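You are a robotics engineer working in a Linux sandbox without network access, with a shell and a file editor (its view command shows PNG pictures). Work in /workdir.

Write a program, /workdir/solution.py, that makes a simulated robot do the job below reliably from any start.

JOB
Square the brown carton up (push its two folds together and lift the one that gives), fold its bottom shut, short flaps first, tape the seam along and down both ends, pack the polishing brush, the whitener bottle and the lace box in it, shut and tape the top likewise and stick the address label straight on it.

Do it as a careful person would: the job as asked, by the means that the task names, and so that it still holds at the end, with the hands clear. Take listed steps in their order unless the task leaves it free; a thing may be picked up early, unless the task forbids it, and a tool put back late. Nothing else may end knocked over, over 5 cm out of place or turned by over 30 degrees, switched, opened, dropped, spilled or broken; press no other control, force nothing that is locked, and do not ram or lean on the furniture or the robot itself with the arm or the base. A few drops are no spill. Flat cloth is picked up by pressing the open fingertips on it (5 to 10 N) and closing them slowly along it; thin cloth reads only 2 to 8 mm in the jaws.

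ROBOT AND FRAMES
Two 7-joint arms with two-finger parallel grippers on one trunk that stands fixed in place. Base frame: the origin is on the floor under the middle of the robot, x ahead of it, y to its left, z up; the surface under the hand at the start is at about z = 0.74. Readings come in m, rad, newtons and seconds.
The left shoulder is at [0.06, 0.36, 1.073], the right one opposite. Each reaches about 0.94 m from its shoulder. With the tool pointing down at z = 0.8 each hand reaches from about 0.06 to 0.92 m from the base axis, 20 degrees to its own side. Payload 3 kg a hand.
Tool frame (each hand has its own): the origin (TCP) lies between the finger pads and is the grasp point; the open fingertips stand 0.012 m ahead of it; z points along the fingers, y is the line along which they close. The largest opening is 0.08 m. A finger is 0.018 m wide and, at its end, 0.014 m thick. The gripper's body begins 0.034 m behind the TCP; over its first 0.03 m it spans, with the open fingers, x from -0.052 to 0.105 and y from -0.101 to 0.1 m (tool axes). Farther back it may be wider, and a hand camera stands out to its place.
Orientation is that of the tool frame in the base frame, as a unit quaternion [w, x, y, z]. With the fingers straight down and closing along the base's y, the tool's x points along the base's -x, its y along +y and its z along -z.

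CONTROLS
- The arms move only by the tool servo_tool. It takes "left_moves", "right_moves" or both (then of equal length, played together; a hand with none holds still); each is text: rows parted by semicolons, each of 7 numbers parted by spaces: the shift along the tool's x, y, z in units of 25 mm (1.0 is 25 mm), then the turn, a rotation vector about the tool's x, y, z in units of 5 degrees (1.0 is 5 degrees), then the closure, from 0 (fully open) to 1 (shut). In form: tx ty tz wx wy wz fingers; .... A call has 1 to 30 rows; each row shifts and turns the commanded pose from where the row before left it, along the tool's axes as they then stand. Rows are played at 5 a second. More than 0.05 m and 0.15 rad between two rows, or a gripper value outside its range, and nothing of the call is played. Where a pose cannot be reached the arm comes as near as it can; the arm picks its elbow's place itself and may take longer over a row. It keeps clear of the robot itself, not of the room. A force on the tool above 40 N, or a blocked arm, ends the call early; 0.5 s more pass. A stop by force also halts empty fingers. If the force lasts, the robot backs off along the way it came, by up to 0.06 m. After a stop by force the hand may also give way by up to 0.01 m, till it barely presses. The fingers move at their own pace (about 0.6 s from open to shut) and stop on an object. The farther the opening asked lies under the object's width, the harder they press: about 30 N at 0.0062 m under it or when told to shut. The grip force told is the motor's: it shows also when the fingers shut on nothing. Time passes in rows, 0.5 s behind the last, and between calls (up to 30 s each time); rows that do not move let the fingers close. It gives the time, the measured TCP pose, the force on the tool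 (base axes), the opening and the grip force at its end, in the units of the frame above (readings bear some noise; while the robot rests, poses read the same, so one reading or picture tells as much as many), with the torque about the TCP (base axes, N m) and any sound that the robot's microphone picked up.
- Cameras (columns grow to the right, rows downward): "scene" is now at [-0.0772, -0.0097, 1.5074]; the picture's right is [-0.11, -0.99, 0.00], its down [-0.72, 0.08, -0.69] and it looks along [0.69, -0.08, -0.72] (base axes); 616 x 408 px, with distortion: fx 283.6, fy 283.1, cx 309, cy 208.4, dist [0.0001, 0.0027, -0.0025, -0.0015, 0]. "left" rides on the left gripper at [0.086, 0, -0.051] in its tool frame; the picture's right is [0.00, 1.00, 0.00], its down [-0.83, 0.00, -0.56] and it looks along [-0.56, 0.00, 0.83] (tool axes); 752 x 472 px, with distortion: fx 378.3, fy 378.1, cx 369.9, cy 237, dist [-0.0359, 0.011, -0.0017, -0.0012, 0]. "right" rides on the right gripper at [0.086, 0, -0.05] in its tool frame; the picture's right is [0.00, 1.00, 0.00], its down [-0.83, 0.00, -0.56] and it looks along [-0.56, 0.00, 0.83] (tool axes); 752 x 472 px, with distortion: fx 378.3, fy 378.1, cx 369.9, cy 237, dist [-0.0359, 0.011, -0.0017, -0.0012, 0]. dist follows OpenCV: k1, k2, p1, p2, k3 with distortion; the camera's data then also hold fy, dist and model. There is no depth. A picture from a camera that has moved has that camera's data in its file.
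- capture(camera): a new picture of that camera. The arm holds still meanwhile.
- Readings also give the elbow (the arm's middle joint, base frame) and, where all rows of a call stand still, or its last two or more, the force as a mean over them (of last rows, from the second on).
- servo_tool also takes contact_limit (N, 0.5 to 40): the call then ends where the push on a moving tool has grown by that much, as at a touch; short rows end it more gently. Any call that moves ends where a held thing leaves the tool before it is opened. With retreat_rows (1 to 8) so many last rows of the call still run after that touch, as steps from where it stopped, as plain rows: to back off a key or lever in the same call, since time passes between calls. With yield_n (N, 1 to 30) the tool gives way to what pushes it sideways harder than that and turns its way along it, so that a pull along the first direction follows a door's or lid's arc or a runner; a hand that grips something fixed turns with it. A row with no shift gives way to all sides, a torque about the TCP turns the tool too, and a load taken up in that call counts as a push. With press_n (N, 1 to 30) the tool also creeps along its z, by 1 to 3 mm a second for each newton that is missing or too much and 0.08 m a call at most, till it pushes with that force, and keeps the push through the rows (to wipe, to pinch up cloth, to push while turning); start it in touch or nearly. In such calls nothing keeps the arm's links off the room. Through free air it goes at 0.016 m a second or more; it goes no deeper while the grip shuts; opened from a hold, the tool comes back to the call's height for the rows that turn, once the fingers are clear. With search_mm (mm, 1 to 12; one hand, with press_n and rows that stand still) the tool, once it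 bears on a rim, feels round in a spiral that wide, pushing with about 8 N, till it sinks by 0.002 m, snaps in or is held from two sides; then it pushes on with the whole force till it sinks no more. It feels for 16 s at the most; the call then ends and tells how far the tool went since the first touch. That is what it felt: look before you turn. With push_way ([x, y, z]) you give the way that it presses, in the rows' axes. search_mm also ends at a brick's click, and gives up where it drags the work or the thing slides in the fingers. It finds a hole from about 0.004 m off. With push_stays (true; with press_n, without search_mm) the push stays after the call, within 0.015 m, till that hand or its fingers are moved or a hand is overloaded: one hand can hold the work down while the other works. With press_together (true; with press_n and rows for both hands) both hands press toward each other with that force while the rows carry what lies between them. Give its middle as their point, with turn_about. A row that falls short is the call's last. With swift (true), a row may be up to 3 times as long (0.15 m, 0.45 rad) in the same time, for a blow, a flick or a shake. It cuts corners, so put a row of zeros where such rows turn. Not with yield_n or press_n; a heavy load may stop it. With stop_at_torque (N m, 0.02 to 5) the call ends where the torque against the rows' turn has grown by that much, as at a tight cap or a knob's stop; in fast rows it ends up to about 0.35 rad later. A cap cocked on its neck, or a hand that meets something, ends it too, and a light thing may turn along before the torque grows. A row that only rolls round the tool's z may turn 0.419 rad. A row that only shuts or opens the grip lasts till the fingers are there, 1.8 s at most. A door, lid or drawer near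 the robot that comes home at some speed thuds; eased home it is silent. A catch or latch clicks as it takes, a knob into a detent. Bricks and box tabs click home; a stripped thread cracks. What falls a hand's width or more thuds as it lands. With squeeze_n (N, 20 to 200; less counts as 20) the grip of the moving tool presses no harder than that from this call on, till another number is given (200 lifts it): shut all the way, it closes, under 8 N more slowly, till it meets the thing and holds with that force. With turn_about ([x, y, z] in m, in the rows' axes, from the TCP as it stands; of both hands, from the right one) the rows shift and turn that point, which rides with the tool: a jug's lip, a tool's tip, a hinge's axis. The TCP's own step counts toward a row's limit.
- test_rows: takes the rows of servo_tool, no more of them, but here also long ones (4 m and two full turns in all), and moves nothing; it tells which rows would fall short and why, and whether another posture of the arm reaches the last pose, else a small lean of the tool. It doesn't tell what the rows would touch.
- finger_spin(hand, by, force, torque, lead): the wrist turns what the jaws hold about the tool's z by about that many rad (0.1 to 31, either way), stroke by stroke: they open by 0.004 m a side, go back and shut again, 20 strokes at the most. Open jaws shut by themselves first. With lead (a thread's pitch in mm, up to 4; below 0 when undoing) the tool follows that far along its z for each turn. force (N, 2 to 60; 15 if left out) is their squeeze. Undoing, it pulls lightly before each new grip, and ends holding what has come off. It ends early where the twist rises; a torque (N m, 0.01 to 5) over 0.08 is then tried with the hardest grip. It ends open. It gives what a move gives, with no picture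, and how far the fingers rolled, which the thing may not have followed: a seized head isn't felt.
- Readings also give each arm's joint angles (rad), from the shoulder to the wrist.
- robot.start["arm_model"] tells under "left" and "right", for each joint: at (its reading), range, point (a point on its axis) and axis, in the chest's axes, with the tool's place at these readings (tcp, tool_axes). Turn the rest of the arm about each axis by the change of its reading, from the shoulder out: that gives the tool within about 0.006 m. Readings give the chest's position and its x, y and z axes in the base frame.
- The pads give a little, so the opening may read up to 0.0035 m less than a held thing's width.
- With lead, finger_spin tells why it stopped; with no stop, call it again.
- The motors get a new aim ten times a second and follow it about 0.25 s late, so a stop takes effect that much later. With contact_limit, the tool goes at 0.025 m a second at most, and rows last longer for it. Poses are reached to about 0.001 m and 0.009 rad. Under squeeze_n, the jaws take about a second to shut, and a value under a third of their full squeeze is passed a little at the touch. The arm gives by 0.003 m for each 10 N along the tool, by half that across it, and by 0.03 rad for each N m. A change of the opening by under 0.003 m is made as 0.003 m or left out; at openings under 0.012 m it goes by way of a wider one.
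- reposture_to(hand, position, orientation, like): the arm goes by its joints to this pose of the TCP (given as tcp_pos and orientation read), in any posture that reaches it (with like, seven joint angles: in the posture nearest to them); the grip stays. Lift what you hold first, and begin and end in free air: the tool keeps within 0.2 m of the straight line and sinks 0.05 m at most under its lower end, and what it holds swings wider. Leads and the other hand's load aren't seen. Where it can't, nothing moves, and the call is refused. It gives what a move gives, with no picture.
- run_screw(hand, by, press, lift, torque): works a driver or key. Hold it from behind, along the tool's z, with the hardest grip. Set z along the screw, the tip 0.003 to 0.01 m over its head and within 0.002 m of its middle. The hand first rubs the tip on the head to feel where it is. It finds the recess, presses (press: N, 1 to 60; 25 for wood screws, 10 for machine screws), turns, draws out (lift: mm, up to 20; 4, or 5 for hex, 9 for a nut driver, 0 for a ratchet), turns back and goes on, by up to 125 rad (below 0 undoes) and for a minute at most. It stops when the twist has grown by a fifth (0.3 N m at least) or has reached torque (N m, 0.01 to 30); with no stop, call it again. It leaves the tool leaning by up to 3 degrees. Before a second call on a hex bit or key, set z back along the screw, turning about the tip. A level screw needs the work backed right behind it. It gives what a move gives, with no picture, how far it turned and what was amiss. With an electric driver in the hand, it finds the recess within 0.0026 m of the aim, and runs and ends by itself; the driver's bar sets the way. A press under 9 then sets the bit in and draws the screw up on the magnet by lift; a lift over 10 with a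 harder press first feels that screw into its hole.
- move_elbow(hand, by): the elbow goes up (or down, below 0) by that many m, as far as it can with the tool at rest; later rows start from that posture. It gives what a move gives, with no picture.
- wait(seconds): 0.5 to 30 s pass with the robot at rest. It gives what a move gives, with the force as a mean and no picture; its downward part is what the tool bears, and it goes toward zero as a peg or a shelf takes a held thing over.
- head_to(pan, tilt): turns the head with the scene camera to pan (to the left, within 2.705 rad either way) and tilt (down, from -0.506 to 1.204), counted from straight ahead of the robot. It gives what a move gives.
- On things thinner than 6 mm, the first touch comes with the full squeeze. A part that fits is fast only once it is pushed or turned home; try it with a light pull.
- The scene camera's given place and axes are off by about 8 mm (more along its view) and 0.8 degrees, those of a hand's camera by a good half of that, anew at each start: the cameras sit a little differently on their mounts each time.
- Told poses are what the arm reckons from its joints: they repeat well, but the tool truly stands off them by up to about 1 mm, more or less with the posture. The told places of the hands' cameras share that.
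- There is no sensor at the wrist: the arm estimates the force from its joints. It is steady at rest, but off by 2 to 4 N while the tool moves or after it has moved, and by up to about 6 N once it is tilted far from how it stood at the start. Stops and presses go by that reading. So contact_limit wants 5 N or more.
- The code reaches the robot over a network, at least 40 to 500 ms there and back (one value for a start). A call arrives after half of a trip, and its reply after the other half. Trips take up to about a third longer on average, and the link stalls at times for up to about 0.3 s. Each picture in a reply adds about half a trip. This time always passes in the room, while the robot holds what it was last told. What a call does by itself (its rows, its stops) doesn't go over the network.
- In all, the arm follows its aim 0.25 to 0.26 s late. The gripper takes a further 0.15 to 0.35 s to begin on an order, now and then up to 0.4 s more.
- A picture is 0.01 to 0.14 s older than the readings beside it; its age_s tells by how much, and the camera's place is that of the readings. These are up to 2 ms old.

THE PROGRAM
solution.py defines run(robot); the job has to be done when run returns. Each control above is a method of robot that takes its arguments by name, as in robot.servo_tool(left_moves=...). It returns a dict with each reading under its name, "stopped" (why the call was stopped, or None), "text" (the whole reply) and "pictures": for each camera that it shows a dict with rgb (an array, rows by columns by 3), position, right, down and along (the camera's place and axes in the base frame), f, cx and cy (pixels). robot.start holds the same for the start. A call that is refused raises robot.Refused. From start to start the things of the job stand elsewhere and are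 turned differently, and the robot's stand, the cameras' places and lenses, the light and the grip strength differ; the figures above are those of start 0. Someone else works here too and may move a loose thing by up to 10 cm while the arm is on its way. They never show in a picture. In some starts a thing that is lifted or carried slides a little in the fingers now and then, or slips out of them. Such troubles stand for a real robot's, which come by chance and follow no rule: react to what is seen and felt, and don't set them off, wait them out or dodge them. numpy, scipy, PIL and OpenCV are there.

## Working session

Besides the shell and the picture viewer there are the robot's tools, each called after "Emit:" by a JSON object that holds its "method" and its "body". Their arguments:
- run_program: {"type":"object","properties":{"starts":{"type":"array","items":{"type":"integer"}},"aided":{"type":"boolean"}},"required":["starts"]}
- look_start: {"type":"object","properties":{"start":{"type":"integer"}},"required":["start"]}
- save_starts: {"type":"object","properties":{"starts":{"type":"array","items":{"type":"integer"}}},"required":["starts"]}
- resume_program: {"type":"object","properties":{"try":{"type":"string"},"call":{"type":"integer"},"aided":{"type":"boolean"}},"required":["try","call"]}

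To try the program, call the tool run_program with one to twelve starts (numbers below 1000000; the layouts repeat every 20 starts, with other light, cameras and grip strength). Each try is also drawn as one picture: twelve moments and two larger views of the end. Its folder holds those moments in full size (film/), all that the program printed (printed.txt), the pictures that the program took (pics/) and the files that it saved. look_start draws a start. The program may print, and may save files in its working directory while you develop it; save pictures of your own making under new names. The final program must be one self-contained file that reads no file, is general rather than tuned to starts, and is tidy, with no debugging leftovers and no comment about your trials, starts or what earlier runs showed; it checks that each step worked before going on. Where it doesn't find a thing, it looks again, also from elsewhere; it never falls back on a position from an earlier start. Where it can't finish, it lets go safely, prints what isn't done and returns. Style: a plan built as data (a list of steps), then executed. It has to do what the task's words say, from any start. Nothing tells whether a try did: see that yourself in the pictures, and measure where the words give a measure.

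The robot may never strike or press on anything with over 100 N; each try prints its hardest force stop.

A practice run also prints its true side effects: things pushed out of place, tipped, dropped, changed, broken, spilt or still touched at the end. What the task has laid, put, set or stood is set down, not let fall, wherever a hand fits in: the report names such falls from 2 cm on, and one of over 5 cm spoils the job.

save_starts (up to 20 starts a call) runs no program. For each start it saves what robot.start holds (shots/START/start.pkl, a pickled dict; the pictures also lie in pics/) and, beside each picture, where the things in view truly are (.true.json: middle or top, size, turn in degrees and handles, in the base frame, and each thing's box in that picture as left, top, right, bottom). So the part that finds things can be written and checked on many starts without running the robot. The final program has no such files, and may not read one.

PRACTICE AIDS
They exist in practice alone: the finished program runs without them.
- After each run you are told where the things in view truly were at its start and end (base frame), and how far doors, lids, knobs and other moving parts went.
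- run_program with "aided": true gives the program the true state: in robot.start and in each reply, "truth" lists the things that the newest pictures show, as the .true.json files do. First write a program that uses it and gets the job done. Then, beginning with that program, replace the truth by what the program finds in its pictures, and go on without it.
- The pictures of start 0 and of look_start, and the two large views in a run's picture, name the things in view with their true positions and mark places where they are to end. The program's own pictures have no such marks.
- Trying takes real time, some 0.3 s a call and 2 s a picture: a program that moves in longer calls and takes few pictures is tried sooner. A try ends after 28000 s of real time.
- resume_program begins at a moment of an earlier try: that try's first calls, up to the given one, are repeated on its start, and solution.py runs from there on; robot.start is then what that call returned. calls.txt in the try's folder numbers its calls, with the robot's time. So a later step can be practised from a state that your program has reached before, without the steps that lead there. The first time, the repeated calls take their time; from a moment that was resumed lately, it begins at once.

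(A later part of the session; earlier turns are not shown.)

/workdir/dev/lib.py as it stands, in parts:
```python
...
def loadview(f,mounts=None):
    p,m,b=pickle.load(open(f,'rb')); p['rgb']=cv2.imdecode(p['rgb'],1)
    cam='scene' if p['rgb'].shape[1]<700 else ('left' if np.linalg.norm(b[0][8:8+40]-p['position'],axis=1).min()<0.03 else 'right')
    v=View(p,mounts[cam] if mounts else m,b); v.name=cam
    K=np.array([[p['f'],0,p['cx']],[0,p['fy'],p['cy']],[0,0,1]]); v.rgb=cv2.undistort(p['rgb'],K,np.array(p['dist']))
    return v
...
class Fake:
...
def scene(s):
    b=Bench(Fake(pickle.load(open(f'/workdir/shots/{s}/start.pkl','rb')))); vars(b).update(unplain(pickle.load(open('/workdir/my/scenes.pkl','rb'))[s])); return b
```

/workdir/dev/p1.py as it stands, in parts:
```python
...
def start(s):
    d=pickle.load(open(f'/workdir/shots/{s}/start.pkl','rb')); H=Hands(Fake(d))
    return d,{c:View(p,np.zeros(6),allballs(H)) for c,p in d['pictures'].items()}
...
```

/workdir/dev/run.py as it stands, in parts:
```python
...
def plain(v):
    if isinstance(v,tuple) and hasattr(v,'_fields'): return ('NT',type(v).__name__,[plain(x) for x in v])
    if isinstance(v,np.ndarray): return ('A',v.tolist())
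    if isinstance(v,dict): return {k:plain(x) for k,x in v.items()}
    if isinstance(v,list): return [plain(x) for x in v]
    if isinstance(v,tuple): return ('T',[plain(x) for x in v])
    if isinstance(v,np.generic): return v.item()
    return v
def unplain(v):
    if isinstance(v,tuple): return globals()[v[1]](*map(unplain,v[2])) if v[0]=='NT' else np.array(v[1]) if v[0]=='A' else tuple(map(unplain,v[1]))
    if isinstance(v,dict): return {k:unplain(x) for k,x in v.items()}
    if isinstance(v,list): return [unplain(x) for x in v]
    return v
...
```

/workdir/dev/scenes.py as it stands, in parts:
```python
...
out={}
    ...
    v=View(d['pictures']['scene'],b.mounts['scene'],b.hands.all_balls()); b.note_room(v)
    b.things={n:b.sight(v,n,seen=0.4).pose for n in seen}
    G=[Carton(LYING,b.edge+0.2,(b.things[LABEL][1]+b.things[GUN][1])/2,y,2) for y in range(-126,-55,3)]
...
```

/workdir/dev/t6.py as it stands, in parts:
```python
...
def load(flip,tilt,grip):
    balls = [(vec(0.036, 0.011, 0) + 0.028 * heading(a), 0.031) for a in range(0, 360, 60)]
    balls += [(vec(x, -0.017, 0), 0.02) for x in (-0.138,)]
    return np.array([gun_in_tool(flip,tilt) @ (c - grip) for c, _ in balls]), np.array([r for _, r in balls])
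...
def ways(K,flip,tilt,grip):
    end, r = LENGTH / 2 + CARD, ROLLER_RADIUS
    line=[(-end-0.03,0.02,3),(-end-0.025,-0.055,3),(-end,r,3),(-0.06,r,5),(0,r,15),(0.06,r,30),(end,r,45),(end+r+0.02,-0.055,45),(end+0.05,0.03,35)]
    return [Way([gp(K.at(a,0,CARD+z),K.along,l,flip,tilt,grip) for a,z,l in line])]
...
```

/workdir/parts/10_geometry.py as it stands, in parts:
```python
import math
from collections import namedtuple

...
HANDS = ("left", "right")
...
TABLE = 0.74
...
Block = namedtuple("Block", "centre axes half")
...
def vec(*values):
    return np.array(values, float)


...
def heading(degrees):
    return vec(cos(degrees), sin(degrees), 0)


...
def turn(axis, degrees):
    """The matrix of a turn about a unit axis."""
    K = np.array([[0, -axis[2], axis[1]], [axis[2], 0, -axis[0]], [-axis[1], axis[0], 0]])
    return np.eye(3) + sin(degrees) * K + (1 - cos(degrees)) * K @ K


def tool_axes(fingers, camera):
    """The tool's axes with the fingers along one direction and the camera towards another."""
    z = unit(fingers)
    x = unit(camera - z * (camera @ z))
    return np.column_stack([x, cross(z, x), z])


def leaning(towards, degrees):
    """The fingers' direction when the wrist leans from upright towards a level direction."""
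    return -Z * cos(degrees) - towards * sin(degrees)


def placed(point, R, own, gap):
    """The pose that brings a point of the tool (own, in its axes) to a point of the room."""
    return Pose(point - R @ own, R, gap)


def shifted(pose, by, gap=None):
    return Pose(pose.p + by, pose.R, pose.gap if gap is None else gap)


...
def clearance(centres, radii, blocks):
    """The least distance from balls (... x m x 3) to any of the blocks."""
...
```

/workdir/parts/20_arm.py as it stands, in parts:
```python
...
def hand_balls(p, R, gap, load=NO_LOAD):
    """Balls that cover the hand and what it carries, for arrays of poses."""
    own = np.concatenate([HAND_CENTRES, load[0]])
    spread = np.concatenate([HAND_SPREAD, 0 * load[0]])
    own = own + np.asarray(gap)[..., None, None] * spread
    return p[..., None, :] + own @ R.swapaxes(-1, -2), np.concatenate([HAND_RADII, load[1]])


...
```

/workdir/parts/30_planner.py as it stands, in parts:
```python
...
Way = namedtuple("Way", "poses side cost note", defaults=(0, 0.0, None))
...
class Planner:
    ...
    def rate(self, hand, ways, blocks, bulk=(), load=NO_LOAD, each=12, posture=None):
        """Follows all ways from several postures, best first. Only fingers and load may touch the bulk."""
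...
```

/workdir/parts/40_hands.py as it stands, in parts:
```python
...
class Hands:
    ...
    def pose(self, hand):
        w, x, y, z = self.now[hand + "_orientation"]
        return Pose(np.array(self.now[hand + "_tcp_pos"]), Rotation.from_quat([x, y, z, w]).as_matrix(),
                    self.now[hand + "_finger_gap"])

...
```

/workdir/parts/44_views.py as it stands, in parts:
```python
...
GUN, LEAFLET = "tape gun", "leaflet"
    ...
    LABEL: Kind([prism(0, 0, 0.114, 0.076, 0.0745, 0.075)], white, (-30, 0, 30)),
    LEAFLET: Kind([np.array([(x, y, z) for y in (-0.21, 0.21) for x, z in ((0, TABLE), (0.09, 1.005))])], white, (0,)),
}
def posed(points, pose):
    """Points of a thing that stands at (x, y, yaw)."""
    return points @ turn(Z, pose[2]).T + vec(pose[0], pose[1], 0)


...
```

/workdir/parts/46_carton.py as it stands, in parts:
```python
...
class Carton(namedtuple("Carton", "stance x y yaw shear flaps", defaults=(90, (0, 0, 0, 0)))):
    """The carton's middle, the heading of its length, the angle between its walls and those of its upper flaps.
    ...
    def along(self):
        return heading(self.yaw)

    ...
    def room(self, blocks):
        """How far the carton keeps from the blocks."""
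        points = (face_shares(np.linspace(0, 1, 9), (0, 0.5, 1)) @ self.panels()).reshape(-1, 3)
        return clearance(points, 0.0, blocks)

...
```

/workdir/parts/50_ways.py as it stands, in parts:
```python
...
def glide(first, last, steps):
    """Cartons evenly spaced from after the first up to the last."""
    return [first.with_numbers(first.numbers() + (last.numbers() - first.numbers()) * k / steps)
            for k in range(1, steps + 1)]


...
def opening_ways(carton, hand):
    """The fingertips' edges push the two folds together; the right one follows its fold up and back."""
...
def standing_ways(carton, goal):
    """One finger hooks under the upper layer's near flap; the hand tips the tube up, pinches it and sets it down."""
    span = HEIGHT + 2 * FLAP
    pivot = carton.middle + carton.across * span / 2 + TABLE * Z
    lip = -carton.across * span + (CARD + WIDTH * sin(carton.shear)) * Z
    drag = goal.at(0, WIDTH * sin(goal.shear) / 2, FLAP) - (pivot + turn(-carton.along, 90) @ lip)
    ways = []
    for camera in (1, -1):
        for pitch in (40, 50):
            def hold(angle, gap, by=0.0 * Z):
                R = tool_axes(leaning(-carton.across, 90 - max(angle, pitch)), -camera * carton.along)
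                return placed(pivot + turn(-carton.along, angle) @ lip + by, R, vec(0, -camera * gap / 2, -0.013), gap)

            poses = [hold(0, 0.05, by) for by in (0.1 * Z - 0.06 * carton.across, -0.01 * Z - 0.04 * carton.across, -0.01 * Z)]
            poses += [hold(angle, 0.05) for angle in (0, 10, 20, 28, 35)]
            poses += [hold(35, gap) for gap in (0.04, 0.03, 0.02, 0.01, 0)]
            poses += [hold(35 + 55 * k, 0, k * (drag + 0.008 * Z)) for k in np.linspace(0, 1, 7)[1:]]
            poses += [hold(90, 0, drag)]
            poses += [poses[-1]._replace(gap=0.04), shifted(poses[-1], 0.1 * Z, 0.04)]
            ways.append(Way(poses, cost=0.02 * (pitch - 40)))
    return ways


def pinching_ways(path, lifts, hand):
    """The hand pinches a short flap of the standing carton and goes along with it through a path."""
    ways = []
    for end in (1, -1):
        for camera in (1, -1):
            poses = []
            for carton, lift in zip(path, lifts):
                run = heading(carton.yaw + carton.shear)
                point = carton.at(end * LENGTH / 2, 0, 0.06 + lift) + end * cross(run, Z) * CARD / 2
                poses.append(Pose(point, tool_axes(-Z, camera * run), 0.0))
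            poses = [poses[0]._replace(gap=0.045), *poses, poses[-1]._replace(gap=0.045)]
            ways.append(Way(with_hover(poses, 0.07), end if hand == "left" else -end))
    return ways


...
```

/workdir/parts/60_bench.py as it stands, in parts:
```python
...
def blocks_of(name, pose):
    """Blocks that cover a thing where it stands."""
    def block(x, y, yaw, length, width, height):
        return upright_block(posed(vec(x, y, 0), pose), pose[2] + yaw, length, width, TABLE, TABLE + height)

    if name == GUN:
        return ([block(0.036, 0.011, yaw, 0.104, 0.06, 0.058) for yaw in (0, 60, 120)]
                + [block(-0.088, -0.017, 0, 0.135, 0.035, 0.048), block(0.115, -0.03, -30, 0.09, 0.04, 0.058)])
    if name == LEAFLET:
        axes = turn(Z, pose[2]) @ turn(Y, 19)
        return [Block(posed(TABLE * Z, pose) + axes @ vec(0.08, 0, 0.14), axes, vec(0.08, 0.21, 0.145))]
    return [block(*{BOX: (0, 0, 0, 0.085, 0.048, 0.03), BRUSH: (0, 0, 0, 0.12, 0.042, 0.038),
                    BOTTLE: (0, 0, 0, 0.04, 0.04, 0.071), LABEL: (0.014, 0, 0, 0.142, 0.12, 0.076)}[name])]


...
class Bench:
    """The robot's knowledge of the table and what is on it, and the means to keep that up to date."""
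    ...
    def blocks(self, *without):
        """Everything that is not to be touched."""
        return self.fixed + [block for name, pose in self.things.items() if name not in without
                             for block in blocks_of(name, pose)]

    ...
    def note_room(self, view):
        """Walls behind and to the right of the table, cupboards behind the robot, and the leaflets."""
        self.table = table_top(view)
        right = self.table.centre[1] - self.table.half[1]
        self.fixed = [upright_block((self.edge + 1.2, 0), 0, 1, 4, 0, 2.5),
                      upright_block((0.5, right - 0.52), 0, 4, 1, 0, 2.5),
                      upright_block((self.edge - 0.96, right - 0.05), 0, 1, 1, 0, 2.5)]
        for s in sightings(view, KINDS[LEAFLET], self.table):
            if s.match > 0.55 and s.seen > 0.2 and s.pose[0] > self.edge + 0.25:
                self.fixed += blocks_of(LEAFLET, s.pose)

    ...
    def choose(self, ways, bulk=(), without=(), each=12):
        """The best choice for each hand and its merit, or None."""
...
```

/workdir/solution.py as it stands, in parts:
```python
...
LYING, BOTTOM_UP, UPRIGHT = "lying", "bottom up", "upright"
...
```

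View /workdir/my/m.png

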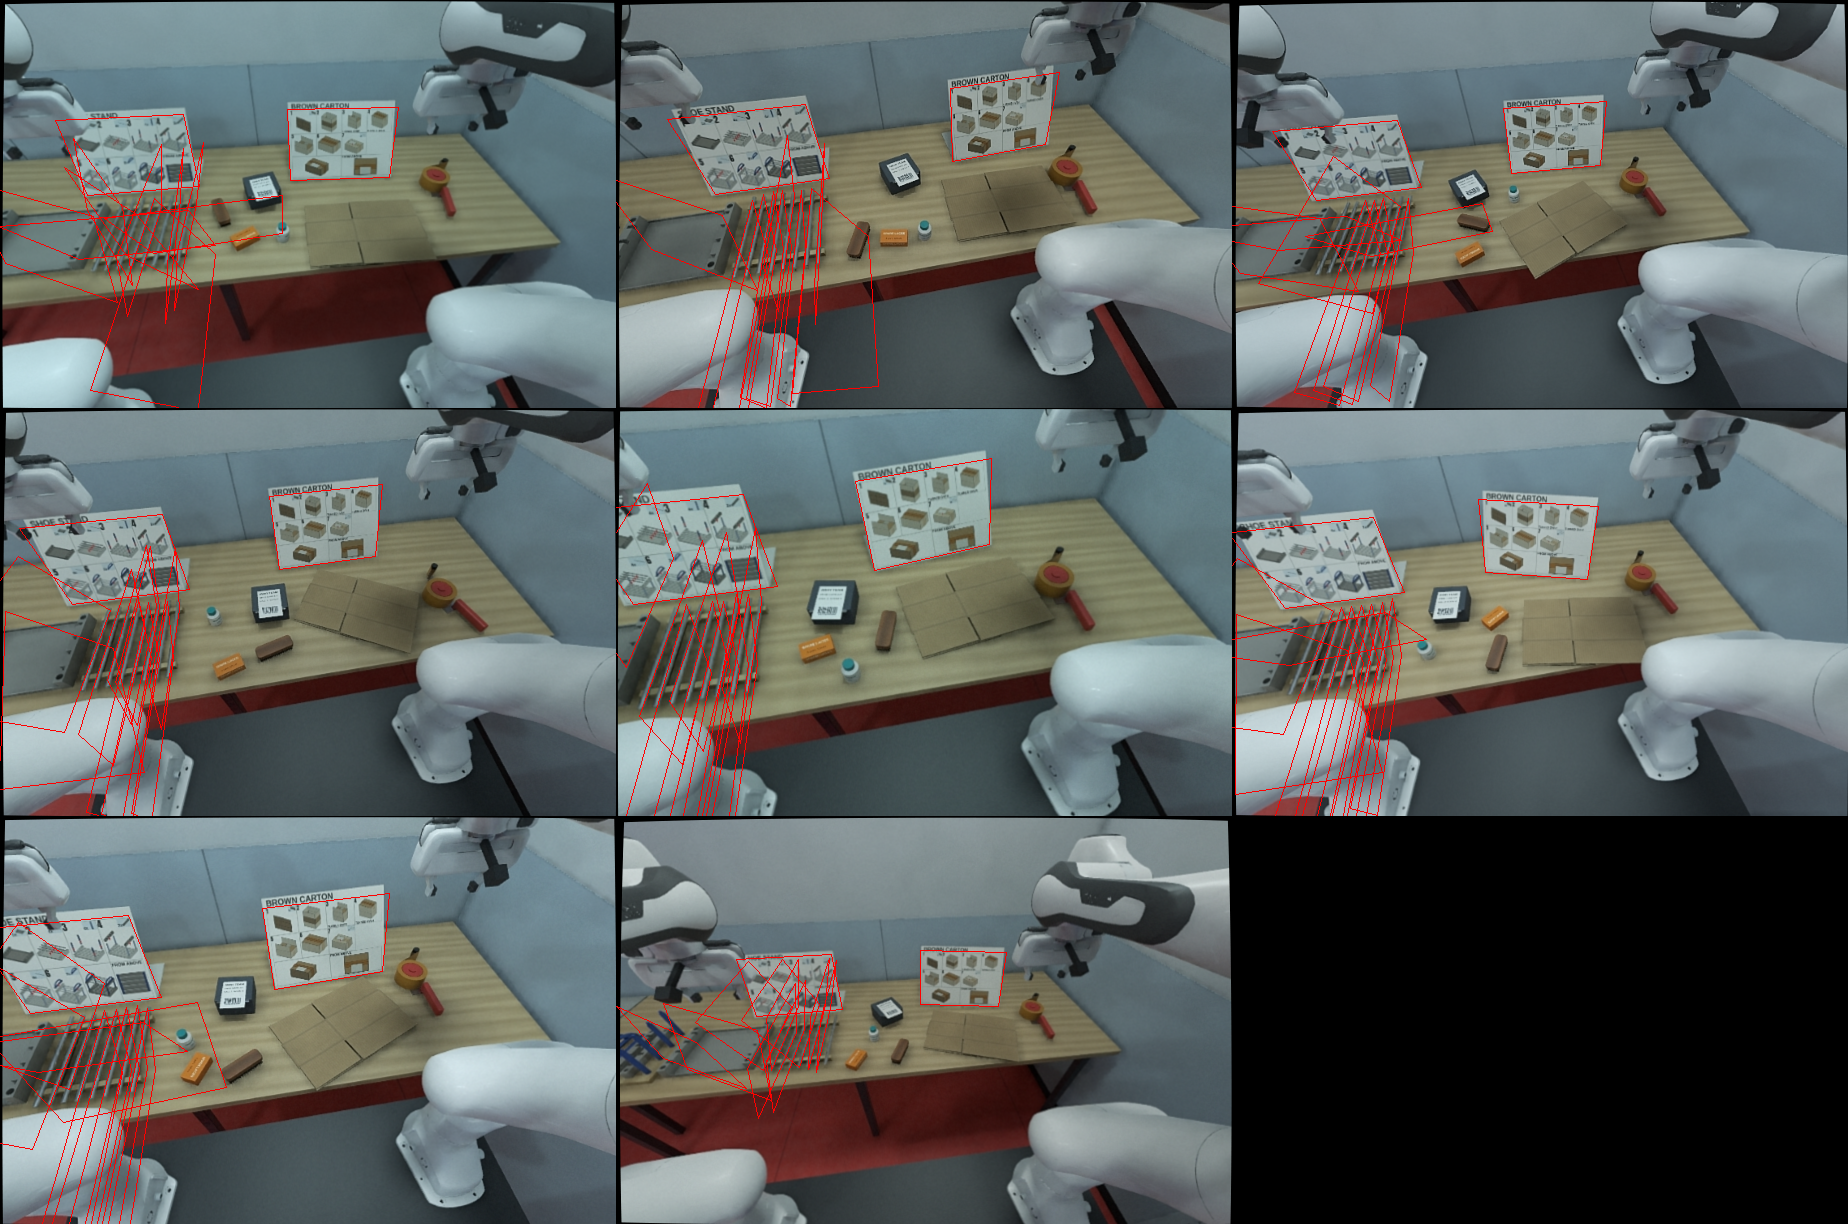

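```bash
cd /workdir && python3 - <<'E'
import re
p='parts/60_bench.py'; s=open(p).read()
s=s.replace("""        return [Block(posed(TABLE * Z, pose) + axes @ vec(0.08, 0, 0.14), axes, vec(0.08, 0.21, 0.145))]""","""        return [Block(posed(TABLE * Z, pose) + axes @ vec(0.074, 0, 0.15), axes, vec(0.08, 0.215, 0.16))]""")
s=s.replace("if s.match > 0.55 and s.seen > 0.2 and s.pose[0] > self.edge + 0.25:","if s.match > 0.7 and s.seen > 0.15 and s.pose[0] > self.edge + 0.3 and abs(s.pose[2]) < 40:")
open(p,'w').write(s)
p='parts/44_views.py'; s=open(p).read()
s=s.replace("((0, TABLE), (0.09, 1.005))","((0, TABLE), (0.1, 1.03))")
open(p,'w').write(s)
p='dev/scenes.py'; s=open(p).read()
s=s.replace("    b.things={n:","""    for n,t in T.items():
        if 'leaflet' in n and t['centre'][1]<0.1:
            yaw=t['yaw']+90; b.fixed=[x for k,x in enumerate(b.fixed) if k<3 or x.centre[1]>0.2]+blocks_of(LEAFLET,vec(*(np.array(t['centre'])-0.0965*heading(yaw))[:2],yaw))
    if not any(x.centre[1]>0.2 for x in b.fixed[3:]): b.fixed+=blocks_of(LEAFLET,vec(b.edge+0.43,0.52,0))
    b.things={n:""")
open(p,'w').write(s)
E
python3 dev/scenes.py
```

```text
0 0.384 5 [array([ 0.91, -0.29]), array([0.95, 0.5 ])] lying 0.5058 -0.3027 yaw -95.7 s 0.84 [  0.673  -0.643 -14.499]
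1 0.292 5 [array([0.83, 0.63]), array([ 0.87, -0.14])] lying 0.4840 -0.1462 yaw -89.1 s 0.86 [ 0.511 -0.483 10.489]
2 0.236 5 [array([0.79, 0.54]), array([ 0.81, -0.25])] lying 0.5331 -0.2152 yaw -99.6 s 0.88 [ 0.57  -0.601 -0.82 ]
3 0.236 4 [array([0.79, 0.45])] lying 0.4369 -0.3862 yaw -91.4 s 0.86 [ 0.474 -0.655 -8.015]
4 0.240 5 [array([0.79, 0.64]), array([ 0.82, -0.15])] lying 0.4292 -0.1469 yaw -89.6 s 0.84 [ 0.452 -0.482  9.633]
5 0.288 4 [array([0.82, 0.5 ])] lying 0.5151 -0.3286 yaw -87.7 s 0.84 [ 0.577 -0.642  8.05 ]
6 0.384 4 [array([0.94, 0.49])] lying 0.5813 -0.2811 yaw -111.8  0.82 [ 0.638 -0.647 22.753]
7 0.288 5 [array([0.84, 0.59]), array([ 0.86, -0.23])] lying 0.4350 -0.1815 yaw -66.7 s 0.89 [ 0.552 -0.536  4.222]
8 0.240 5 [array([0.79, 0.54]), array([ 0.84, -0.24])] lying 0.4727 -0.2887 yaw -120.0  0.89 [ 0.43  -0.605 14.006]
9 0.240 5 [array([0.79, 0.54]), array([ 0.78, -0.3 ])] lying 0.4526 -0.2805 yaw -73.5 s 0.90 [ 0.436 -0.556 -1.041]
10 0.236 5 [array([ 0.83, -0.18]), array([0.78, 0.52])] lying 0.4864 -0.2666 yaw -81.5 s 0.89 [ 0.475 -0.546 -0.647]
11 0.388 5 [array([ 0.97, -0.28]), array([0.94, 0.52])] lying 0.5933 -0.3216 yaw -98.8 s 0.83 [ 0.577 -0.679 18.54 ]
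12 0.236 5 [array([0.79, 0.59]), array([ 0.78, -0.17])] lying 0.3755 -0.2481 yaw -100.3  0.84 [ 0.523 -0.553  7.857]
13 0.236 4 [array([0.79, 0.54])] lying 0.4177 -0.2783 yaw -84.3 s 0.89 [ 0.498 -0.619 17.184]
14 0.388 5 [array([0.93, 0.49]), array([ 0.94, -0.25])] lying 0.5516 -0.3125 yaw -103.3  0.86 [ 0.72  -0.643  4.111]
15 0.288 4 [array([0.84, 0.59])] lying 0.4270 -0.2473 yaw -100.7  0.88 [ 0.579 -0.483 -0.162]
16 0.240 5 [array([0.78, 0.58]), array([ 0.81, -0.26])] lying 0.4283 -0.2071 yaw -80.6 s 0.83 [ 0.447 -0.536 24.485]
17 0.288 5 [array([0.83, 0.63]), array([ 0.87, -0.15])] lying 0.4810 -0.1478 yaw -89.2 s 0.84 [ 0.507 -0.486 10.218]
18 0.236 5 [array([0.79, 0.59]), array([ 0.77, -0.23])] lying 0.4361 -0.2210 yaw -65.1 s 0.89 [ 0.571 -0.527  0.352]
19 0.484 4 [array([1.03, 0.52])] lying 0.6693 -0.3328 yaw -107.2  0.80 [ 0.735 -0.67  -5.613]
```

```bash
cd /workdir && cat >> dev/scenes.py <<'E'
for s in range(20):
    fs=sorted(glob.glob(f'/workdir/runs/*_start{s}/state01.txt'))
    if fs and int(fs[-1].split('/')[-2][:3])>=31:
        d=fs[-1].rsplit('/',1)[0]; b=Bench(Fake(pickle.load(open(f'/workdir/shots/{s}/start.pkl','rb')))); vars(b).update(unplain(eval(open(fs[-1]).read())['bench']))
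        if '031_' in d: b.note_room(loadview(sorted(glob.glob(d+'/view*.pkl'))[-1],b.mounts))
        out[s]=plain({a:v for a,v in vars(b).items() if a not in('robot','hands','planner')}); print(s,d,len(b.fixed))
pickle.dump(out,open('/workdir/my/scenes.pkl','wb'))
E
python3 dev/scenes.py | tail -8
cat > dev/f1.py <<'E'
exec(open('/workdir/dev/lib.py').read())
for s in range(20):
    b=scene(s); c=b.carton; t0=time.time()
    m=b.choose({h:opening_ways(c,h) for h in HANDS})[1]
    ms=[round(max([x.merit for x in b.planner.rate(h,opening_ways(c,h),b.blocks())],default=0),2) for h in HANDS]
    t1=time.time()
    o=c._replace(shear=25); o=o._replace(x=o.x+0.01*o.along[0],y=o.y+0.01*o.along[1])
    g=Carton(BOTTOM_UP,o.x,o.y,o.yaw,40)
    st=[round(b.choose({h:standing_ways(o,g)})[1],2) for h in HANDS]
    t2=time.time()
    path=[g]+glide(g,g._replace(shear=135),5)
    pm=b.choose({h:pinching_ways(path,[0]*6,h) for h in HANDS})[1]
    print(s,'room %.3f'%c.room(b.blocks()),'open %.2f'%m,ms,'stand',st,'room135 %.3f'%min(x.room(b.blocks()) for x in path),'pinch %.2f'%pm,'t %.1f %.1f %.1f'%(t1-t0,t2-t1,time.time()-t2))
E
python3 dev/f1.py
```

```text
0 /workdir/runs/031_start0 5
3 /workdir/runs/031_start3 5
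7 /workdir/runs/031_start7 5
8 /workdir/runs/031_start8 5
10 /workdir/runs/031_start10 5
12 /workdir/runs/031_start12 5
18 /workdir/runs/031_start18 5
19 /workdir/runs/031_start19 5
0 room 0.056 open 0.00 [0, np.float64(1.34)] stand [0, 0] room135 0.088 pinch 1.29 t 0.0 0.1 0.1
1 room 0.047 open 0.76 [np.float64(0.97), np.float64(0.75)] stand [np.float64(1.26), 0] room135 0.065 pinch 1.36 t 0.1 0.1 0.1
2 room 0.001 open 0.00 [0, np.float64(1.32)] stand [0, np.float64(0.11)] room135 0.052 pinch 1.39 t 0.0 0.1 0.1
3 room 0.003 open 0.00 [np.float64(1.31), 0] stand [0, 0] room135 0.018 pinch 1.23 t 0.1 0.0 0.1
4 room 0.046 open 0.55 [np.float64(0.86), np.float64(0.55)] stand [np.float64(1.3), 0] room135 0.064 pinch 1.27 t 0.1 0.1 0.1
5 room 0.040 open 0.00 [0, 0] stand [0, 0] room135 0.052 pinch 1.27 t 0.0 0.0 0.1
6 room 0.046 open 0.00 [0, np.float64(1.28)] stand [0, np.float64(0.78)] room135 0.081 pinch 0.16 t 0.0 0.1 0.1
7 room 0.026 open 1.29 [np.float64(1.26), np.float64(1.3)] stand [np.float64(1.26), 0] room135 0.093 pinch 1.35 t 0.1 0.1 0.1
8 room 0.011 open 0.00 [0, 0] stand [0, 0] room135 0.051 pinch 1.24 t 0.0 0.1 0.1
9 room -0.001 open 0.00 [np.float64(0.48), 0] stand [0, 0] room135 0.014 pinch 1.37 t 0.1 0.1 0.1
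10 room 0.008 open 0.00 [0, 0] stand [0, 0] room135 0.036 pinch 1.39 t 0.0 0.0 0.1
11 room 0.048 open 1.30 [np.float64(1.27), np.float64(1.35)] stand [0, np.float64(0.61)] room135 0.081 pinch 0.00 t 0.1 0.1 0.0
12 room 0.041 open 0.00 [np.float64(1.3), 0] stand [np.float64(0.96), 0] room135 0.071 pinch 0.56 t 0.1 0.1 0.1
13 room 0.052 open 0.00 [0, np.float64(1.15)] stand [np.float64(0.29), 0] room135 0.076 pinch 1.27 t 0.0 0.1 0.1
14 room 0.042 open 0.00 [0, np.float64(1.37)] stand [0, np.float64(0.04)] room135 0.088 pinch 0.95 t 0.0 0.1 0.1
15 room 0.011 open 0.00 [0, np.float64(0.46)] stand [np.float64(0.81), 0] room135 0.033 pinch 1.09 t 0.0 0.1 0.1
16 room 0.032 open 0.00 [np.float64(0.88), 0] stand [np.float64(1.2), 0] room135 0.061 pinch 1.30 t 0.1 0.1 0.1
17 room 0.057 open 0.84 [np.float64(0.88), np.float64(0.83)] stand [np.float64(1.26), np.float64(0.13)] room135 0.067 pinch 1.35 t 0.1 0.1 0.1
18 room 0.018 open 0.70 [np.float64(1.23), np.float64(0.67)] stand [np.float64(1.19), 0] room135 0.079 pinch 1.35 t 0.1 0.1 0.1
19 room 0.043 open 0.00 [0, np.float64(1.35)] stand [0, np.float64(1.29)] room135 0.104 pinch 0.00 t 0.0 0.1 0.0
```

```bash
cd /workdir && cat > dev/f2.py <<'E'
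exec(open('/workdir/dev/lib.py').read())
def opened(c): 
    return c._replace(shear=25,x=c.x+0.01*c.along[0],y=c.y+0.01*c.along[1])
def hand_clear(ways,blocks):
    p=np.array([[q.p for q in w.poses] for w in ways]); R=np.array([[q.R for q in w.poses] for w in ways])
    return clearance(*hand_balls(p,R,[[q.gap for q in w.poses] for w in ways]),blocks).min(1).max()
for s in map(int,sys.argv[1:]):
    b=scene(s); c0=b.carton; t0=time.time(); B=b.blocks()
    C=[c0._replace(x=c0.x+dx,y=c0.y+dy,yaw=yaw) for dx in np.arange(-0.16,0.161,0.02) for dy in np.arange(-0.16,0.161,0.02) for yaw in range(-135,-44,9)]
    C=[c for c in C if c.x>b.edge+0.085]
    C.sort(key=lambda c:math.hypot(c.x-c0.x,c.y-c0.y)+0.003*abs(c.yaw-c0.yaw))
    n=[0]*5; best=(0,)
    for c in C:
        n[0]+=1
        if c.room(B)<0.012: continue
        n[1]+=1
        if min(hand_clear(opening_ways(c,h),B) for h in HANDS)<0.008: continue
        n[2]+=1
        m=b.choose({h:opening_ways(c,h) for h in HANDS},each=6)[1]
        if m<=best[0]: continue
        n[3]+=1
        o=opened(c)
        for d in (0,0.06):
            g=Carton(BOTTOM_UP,*(o.middle+d*o.across)[:2],o.yaw,40)
            if g.room(B)<0.02: continue
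            for h in HANDS:
                m2=min(m,b.choose({h:standing_ways(o,g)},each=6)[1])
                if m2>best[0]: best=(round(m2,2),h,d,np.round([c.x-b.edge,c.x-c0.x,c.y-c0.y,c.yaw,c.yaw-c0.yaw],3))
        if best[0]>0.8: break
    print(s,'edge %.2f'%b.edge,n,best,'t %.0f'%(time.time()-t0),flush=True)
E
(python3 dev/f2.py 0 1 2 3 4 5 6 7 8 9 > my/a.txt &  python3 dev/f2.py 10 11 12 13 14 15 16 17 18 19 > my/b.txt; wait); cat my/a.txt my/b.txt
```

```text
0 edge 0.38 [798, 356, 108, 85, 0] (np.float64(0.95), 'right', 0.06, array([  0.147,   0.02 ,  -0.02 , -45.   ,  49.534])) t 13
1 edge 0.29 [190, 106, 3, 2, 0] (np.float64(1.08), 'left', 0, array([  0.172,  -0.02 ,  -0.   , -63.   ,  26.06 ])) t 1
2 edge 0.24 [3179, 107, 48, 13, 0] (0,) t 5
3 edge 0.24 [2618, 207, 14, 4, 0] (0,) t 2
4 edge 0.24 [198, 113, 1, 1, 0] (np.float64(1.03), 'left', 0, array([  0.169,  -0.02 ,  -0.   , -63.   ,  26.643])) t 0
5 edge 0.29 [1610, 400, 81, 48, 0] (np.float64(1.1), 'right', 0.06, array([  0.307,   0.08 ,  -0.   , -45.   ,  42.677])) t 8
6 edge 0.38 [792, 373, 107, 70, 0] (np.float64(0.88), 'right', 0.06, array([  0.197,  -0.   ,   0.02 , -63.   ,  48.819])) t 11
7 edge 0.29 [1, 1, 1, 1, 0] (np.float64(1.26), 'left', 0, array([  0.148,  -0.   ,  -0.   , -63.   ,   3.476])) t 0
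8 edge 0.24 [2064, 218, 51, 8, 0] (np.float64(0.89), 'left', 0.06, array([  0.135,  -0.1  ,   0.02 , -63.   ,  55.589])) t 4
9 edge 0.24 [2805, 45, 11, 4, 0] (np.float64(0.48), 'left', 0.06, array([  0.093,  -0.12 ,   0.08 , -45.   ,  28.467])) t 2
10 edge 0.24 [3179, 103, 27, 8, 0] (np.float64(0.61), 'left', 0, array([  0.091,  -0.16 ,   0.04 , -54.   ,  27.555])) t 4
11 edge 0.39 [2, 2, 2, 2, 0] (np.float64(0.98), 'right', 0.06, array([  0.205,  -0.   ,   0.02 , -99.   ,  -0.22 ])) t 0
12 edge 0.24 [67, 49, 24, 4, 0] (np.float64(0.9), 'left', 0, array([  0.179,   0.04 ,  -0.   , -90.   ,  10.021])) t 1
13 edge 0.24 [1792, 590, 128, 35, 0] (np.float64(0.82), 'right', 0.06, array([  0.302,   0.12 ,  -0.02 , -45.   ,  39.253])) t 9
14 edge 0.39 [757, 314, 110, 72, 0] (np.float64(0.86), 'right', 0.06, array([  0.184,   0.02 ,  -0.   , -54.   ,  49.308])) t 11
15 edge 0.29 [574, 55, 6, 1, 0] (np.float64(1.21), 'left', 0.06, array([  0.119,  -0.02 ,   0.04 , -63.   ,  37.684])) t 1
16 edge 0.24 [2618, 214, 65, 2, 0] (np.float64(0.11), 'right', 0, array([  0.188,  -0.   ,  -0.   , -45.   ,  35.551])) t 4
17 edge 0.29 [74, 63, 1, 1, 0] (np.float64(1.03), 'left', 0, array([  0.193,  -0.   ,   0.02 , -72.   ,  17.165])) t 0
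18 edge 0.24 [5, 3, 1, 1, 0] (np.float64(1.17), 'left', 0, array([  0.18 ,  -0.02 ,  -0.   , -63.   ,   2.352])) t 0
19 edge 0.48 [30, 26, 9, 2, 0] (np.float64(0.9), 'right', 0.06, array([  0.168,  -0.02 ,  -0.   , -99.   ,   9.645])) t 1
```

```bash
cd /workdir && python3 - <<'E'
p='parts/50_ways.py'; s=open(p).read()
old=s[s.index("    ways = []\n    for camera in (1, -1):\n        for pitch in (40, 50):"):s.index("def pinching_ways")]
new='''    ways = []
    for camera, pitch, skew, along in itertools.product((1, -1), (40, 50), (-15, 0, 30), (0, 0.05)):
        def hold(angle, gap, by=0.0 * Z):
            R = tool_axes(leaning(-carton.across, 90 - max(angle, pitch)), -camera * carton.along) @ turn(Y, skew)
            point = pivot + turn(-carton.along, angle) @ lip + along * carton.along + by
            return placed(point, R, vec(0, -camera * gap / 2, -0.013 + 0.0002 * abs(skew)), gap)

        poses = [hold(0, 0.05, by) for by in (0.1 * Z - 0.05 * carton.across, -0.01 * Z - 0.035 * carton.across, -0.01 * Z)]
        poses += [hold(angle, 0.05) for angle in (0, 10, 20, 28, 35)]
        poses += [hold(35, gap) for gap in (0.04, 0.03, 0.02, 0.01, 0)]
        poses += [hold(35 + 55 * k, 0, k * (drag + 0.008 * Z)) for k in np.linspace(0, 1, 7)[1:]]
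        poses += [hold(90, 0, drag)]
        poses += [poses[-1]._replace(gap=0.04), shifted(poses[-1], 0.08 * Z, 0.04)]
        ways.append(Way(poses, cost=0.01 * (pitch - 40) + 0.003 * abs(skew) + 2 * along))
    return ways


'''
s=s.replace(old,new); open(p,'w').write(s)
p='parts/10_geometry.py'; s=open(p).read()
s=s.replace("import math\n","import itertools\nimport math\n"); open(p,'w').write(s)
E
cat > dev/f3.py <<'E'
exec(open('/workdir/dev/lib.py').read())
b=scene(2); b.fixed=[]; b.things={}
for h in HANDS:
  for yaw in (-120,-105,-90,-75,-60):
    print(h,yaw,end=': ')
    for y in (-0.15,-0.25,-0.35):
        for x in (0.36,0.42,0.48,0.54,0.6):
            o=Carton(LYING,x,y,yaw,25); g=Carton(BOTTOM_UP,*(o.middle+0.04*o.across)[:2],yaw,40)
            print('%.1f'%b.choose({h:standing_ways(o,g)},each=6)[1],end=' ')
        print('|',end=' ')
    print()
E
python3 dev/f3.py; python3 -c "
exec(open('/workdir/dev/lib.py').read())
b=scene(2)
for h in HANDS: print(b.planner.arms[h].low,b.planner.arms[h].high)
print(turn(Y,30)@Z)
"
```

```text
left -120: 1.2 1.3 1.2 0.6 0.0 | 1.2 0.5 0.0 0.0 0.0 | 0.0 0.0 0.0 0.0 0.0 | 
left -105: 1.2 1.3 1.2 1.0 0.0 | 1.1 1.1 0.0 0.0 0.0 | 0.0 0.0 0.0 0.0 0.0 | 
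left -90: 1.1 1.3 1.2 1.2 0.0 | 1.2 1.2 1.0 0.0 0.0 | 1.0 0.5 0.0 0.0 0.0 | 
left -75: 1.1 1.3 1.3 1.2 1.1 | 1.2 1.2 1.2 1.1 0.2 | 1.2 1.0 0.8 0.0 0.0 | 
left -60: 1.2 1.3 1.3 1.3 1.2 | 1.1 1.2 1.2 1.1 1.1 | 0.9 0.9 0.5 0.3 0.0 | 
right -120: 1.1 1.2 1.3 1.3 1.4 | 1.0 1.1 1.2 1.3 1.3 | 0.0 0.2 0.8 1.1 1.2 | 
right -105: 0.4 1.1 1.2 1.3 1.3 | 0.2 0.4 0.8 1.1 1.2 | 0.0 0.0 0.0 0.4 1.1 | 
right -90: 0.1 0.6 0.9 1.1 1.3 | 0.0 0.0 0.0 0.4 1.0 | 0.0 0.0 0.0 0.1 0.7 | 
right -75: 0.0 0.0 0.0 0.6 1.1 | 0.0 0.0 0.0 0.3 0.9 | 0.0 0.0 0.3 0.6 1.1 | 
right -60: 0.0 0.0 0.5 0.8 1.1 | 0.0 0.0 0.4 1.0 1.2 | 0.3 0.7 1.0 1.1 1.2 | 
[-2.862 -1.728 -2.862  0.105 -2.862 -0.576 -3.648] [2.862 1.728 2.862 3.037 2.862 3.124 2.077]
[-2.862 -1.728 -2.862  0.105 -2.862 -0.576 -3.648] [2.862 1.728 2.862 3.037 2.862 3.124 2.077]
[0.5   0.    0.866]
```

```bash
cd /workdir && sed -i 's/for d in (0,0.06):/for d in (0,0.05,-0.05):/; s/each=6)\[1\])$/each=4)[1])/' dev/f2.py && (python3 dev/f2.py 0 1 2 3 4 5 6 7 8 9 > my/a.txt &  python3 dev/f2.py 10 11 12 13 14 15 16 17 18 19 > my/b.txt; wait); cat my/a.txt my/b.txt | sed 's/np.float64//'
```

```text
0 edge 0.38 [43, 42, 4, 4, 0] ((1.08), 'left', -0.05, array([  0.087,  -0.04 ,  -0.02 , -90.   ,   4.534])) t 2
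1 edge 0.29 [190, 106, 3, 2, 0] ((1.12), 'left', -0.05, array([  0.172,  -0.02 ,  -0.   , -63.   ,  26.06 ])) t 1
2 edge 0.24 [782, 12, 4, 3, 0] ((0.98), 'left', -0.05, array([  0.197,  -0.1  ,  -0.12 , -99.   ,   0.607])) t 2
3 edge 0.24 [1768, 196, 9, 1, 0] ((1.04), 'right', 0.05, array([  0.121,  -0.08 ,   0.04 , -45.   ,  45.872])) t 2
4 edge 0.24 [198, 113, 1, 1, 0] ((1.03), 'left', 0, array([  0.169,  -0.02 ,  -0.   , -63.   ,  26.643])) t 1
5 edge 0.29 [178, 83, 1, 1, 0] ((0.97), 'left', -0.05, array([  0.147,  -0.08 ,  -0.04 , -90.   ,  -2.323])) t 1
6 edge 0.38 [314, 185, 16, 12, 0] ((0.81), 'right', -0.05, array([   0.097,   -0.1  ,   -0.02 , -117.   ,   -5.181])) t 5
7 edge 0.29 [1, 1, 1, 1, 0] ((1.28), 'left', 0, array([  0.148,  -0.   ,  -0.   , -63.   ,   3.476])) t 0
8 edge 0.24 [1536, 186, 42, 1, 0] ((1.12), 'right', 0, array([  0.235,  -0.   ,  -0.   , -45.   ,  73.589])) t 3
9 edge 0.24 [1541, 30, 2, 2, 0] ((0.83), 'left', 0, array([  0.093,  -0.12 ,   0.04 , -45.   ,  28.467])) t 2
10 edge 0.24 [2116, 64, 6, 2, 0] ((1.1), 'left', 0, array([  0.131,  -0.12 ,   0.04 , -45.   ,  36.555])) t 2
11 edge 0.39 [2, 2, 2, 2, 0] ((0.93), 'right', -0.05, array([  0.205,  -0.   ,   0.02 , -99.   ,  -0.22 ])) t 1
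12 edge 0.24 [67, 49, 24, 4, 0] ((1.01), 'left', -0.05, array([  0.179,   0.04 ,  -0.   , -90.   ,  10.021])) t 3
13 edge 0.24 [2, 2, 1, 1, 0] ((0.96), 'left', 0, array([  0.182,  -0.   ,  -0.   , -90.   ,  -5.747])) t 0
14 edge 0.39 [126, 95, 13, 12, 0] ((0.98), 'right', 0, array([   0.144,   -0.02 ,   -0.04 , -117.   ,  -13.692])) t 5
15 edge 0.29 [574, 55, 6, 1, 0] ((1.21), 'left', 0.05, array([  0.119,  -0.02 ,   0.04 , -63.   ,  37.684])) t 1
16 edge 0.24 [236, 82, 1, 1, 0] ((1.13), 'left', -0.05, array([  0.188,  -0.   ,  -0.   , -45.   ,  35.551])) t 1
17 edge 0.29 [74, 63, 1, 1, 0] ((1.03), 'left', 0, array([  0.193,  -0.   ,   0.02 , -72.   ,  17.165])) t 1
18 edge 0.24 [5, 3, 1, 1, 0] ((1.23), 'left', 0, array([  0.18 ,  -0.02 ,  -0.   , -63.   ,   2.352])) t 0
19 edge 0.48 [30, 26, 9, 2, 0] ((0.91), 'right', 0, array([  0.168,  -0.02 ,  -0.   , -99.   ,   9.645])) t 1
```

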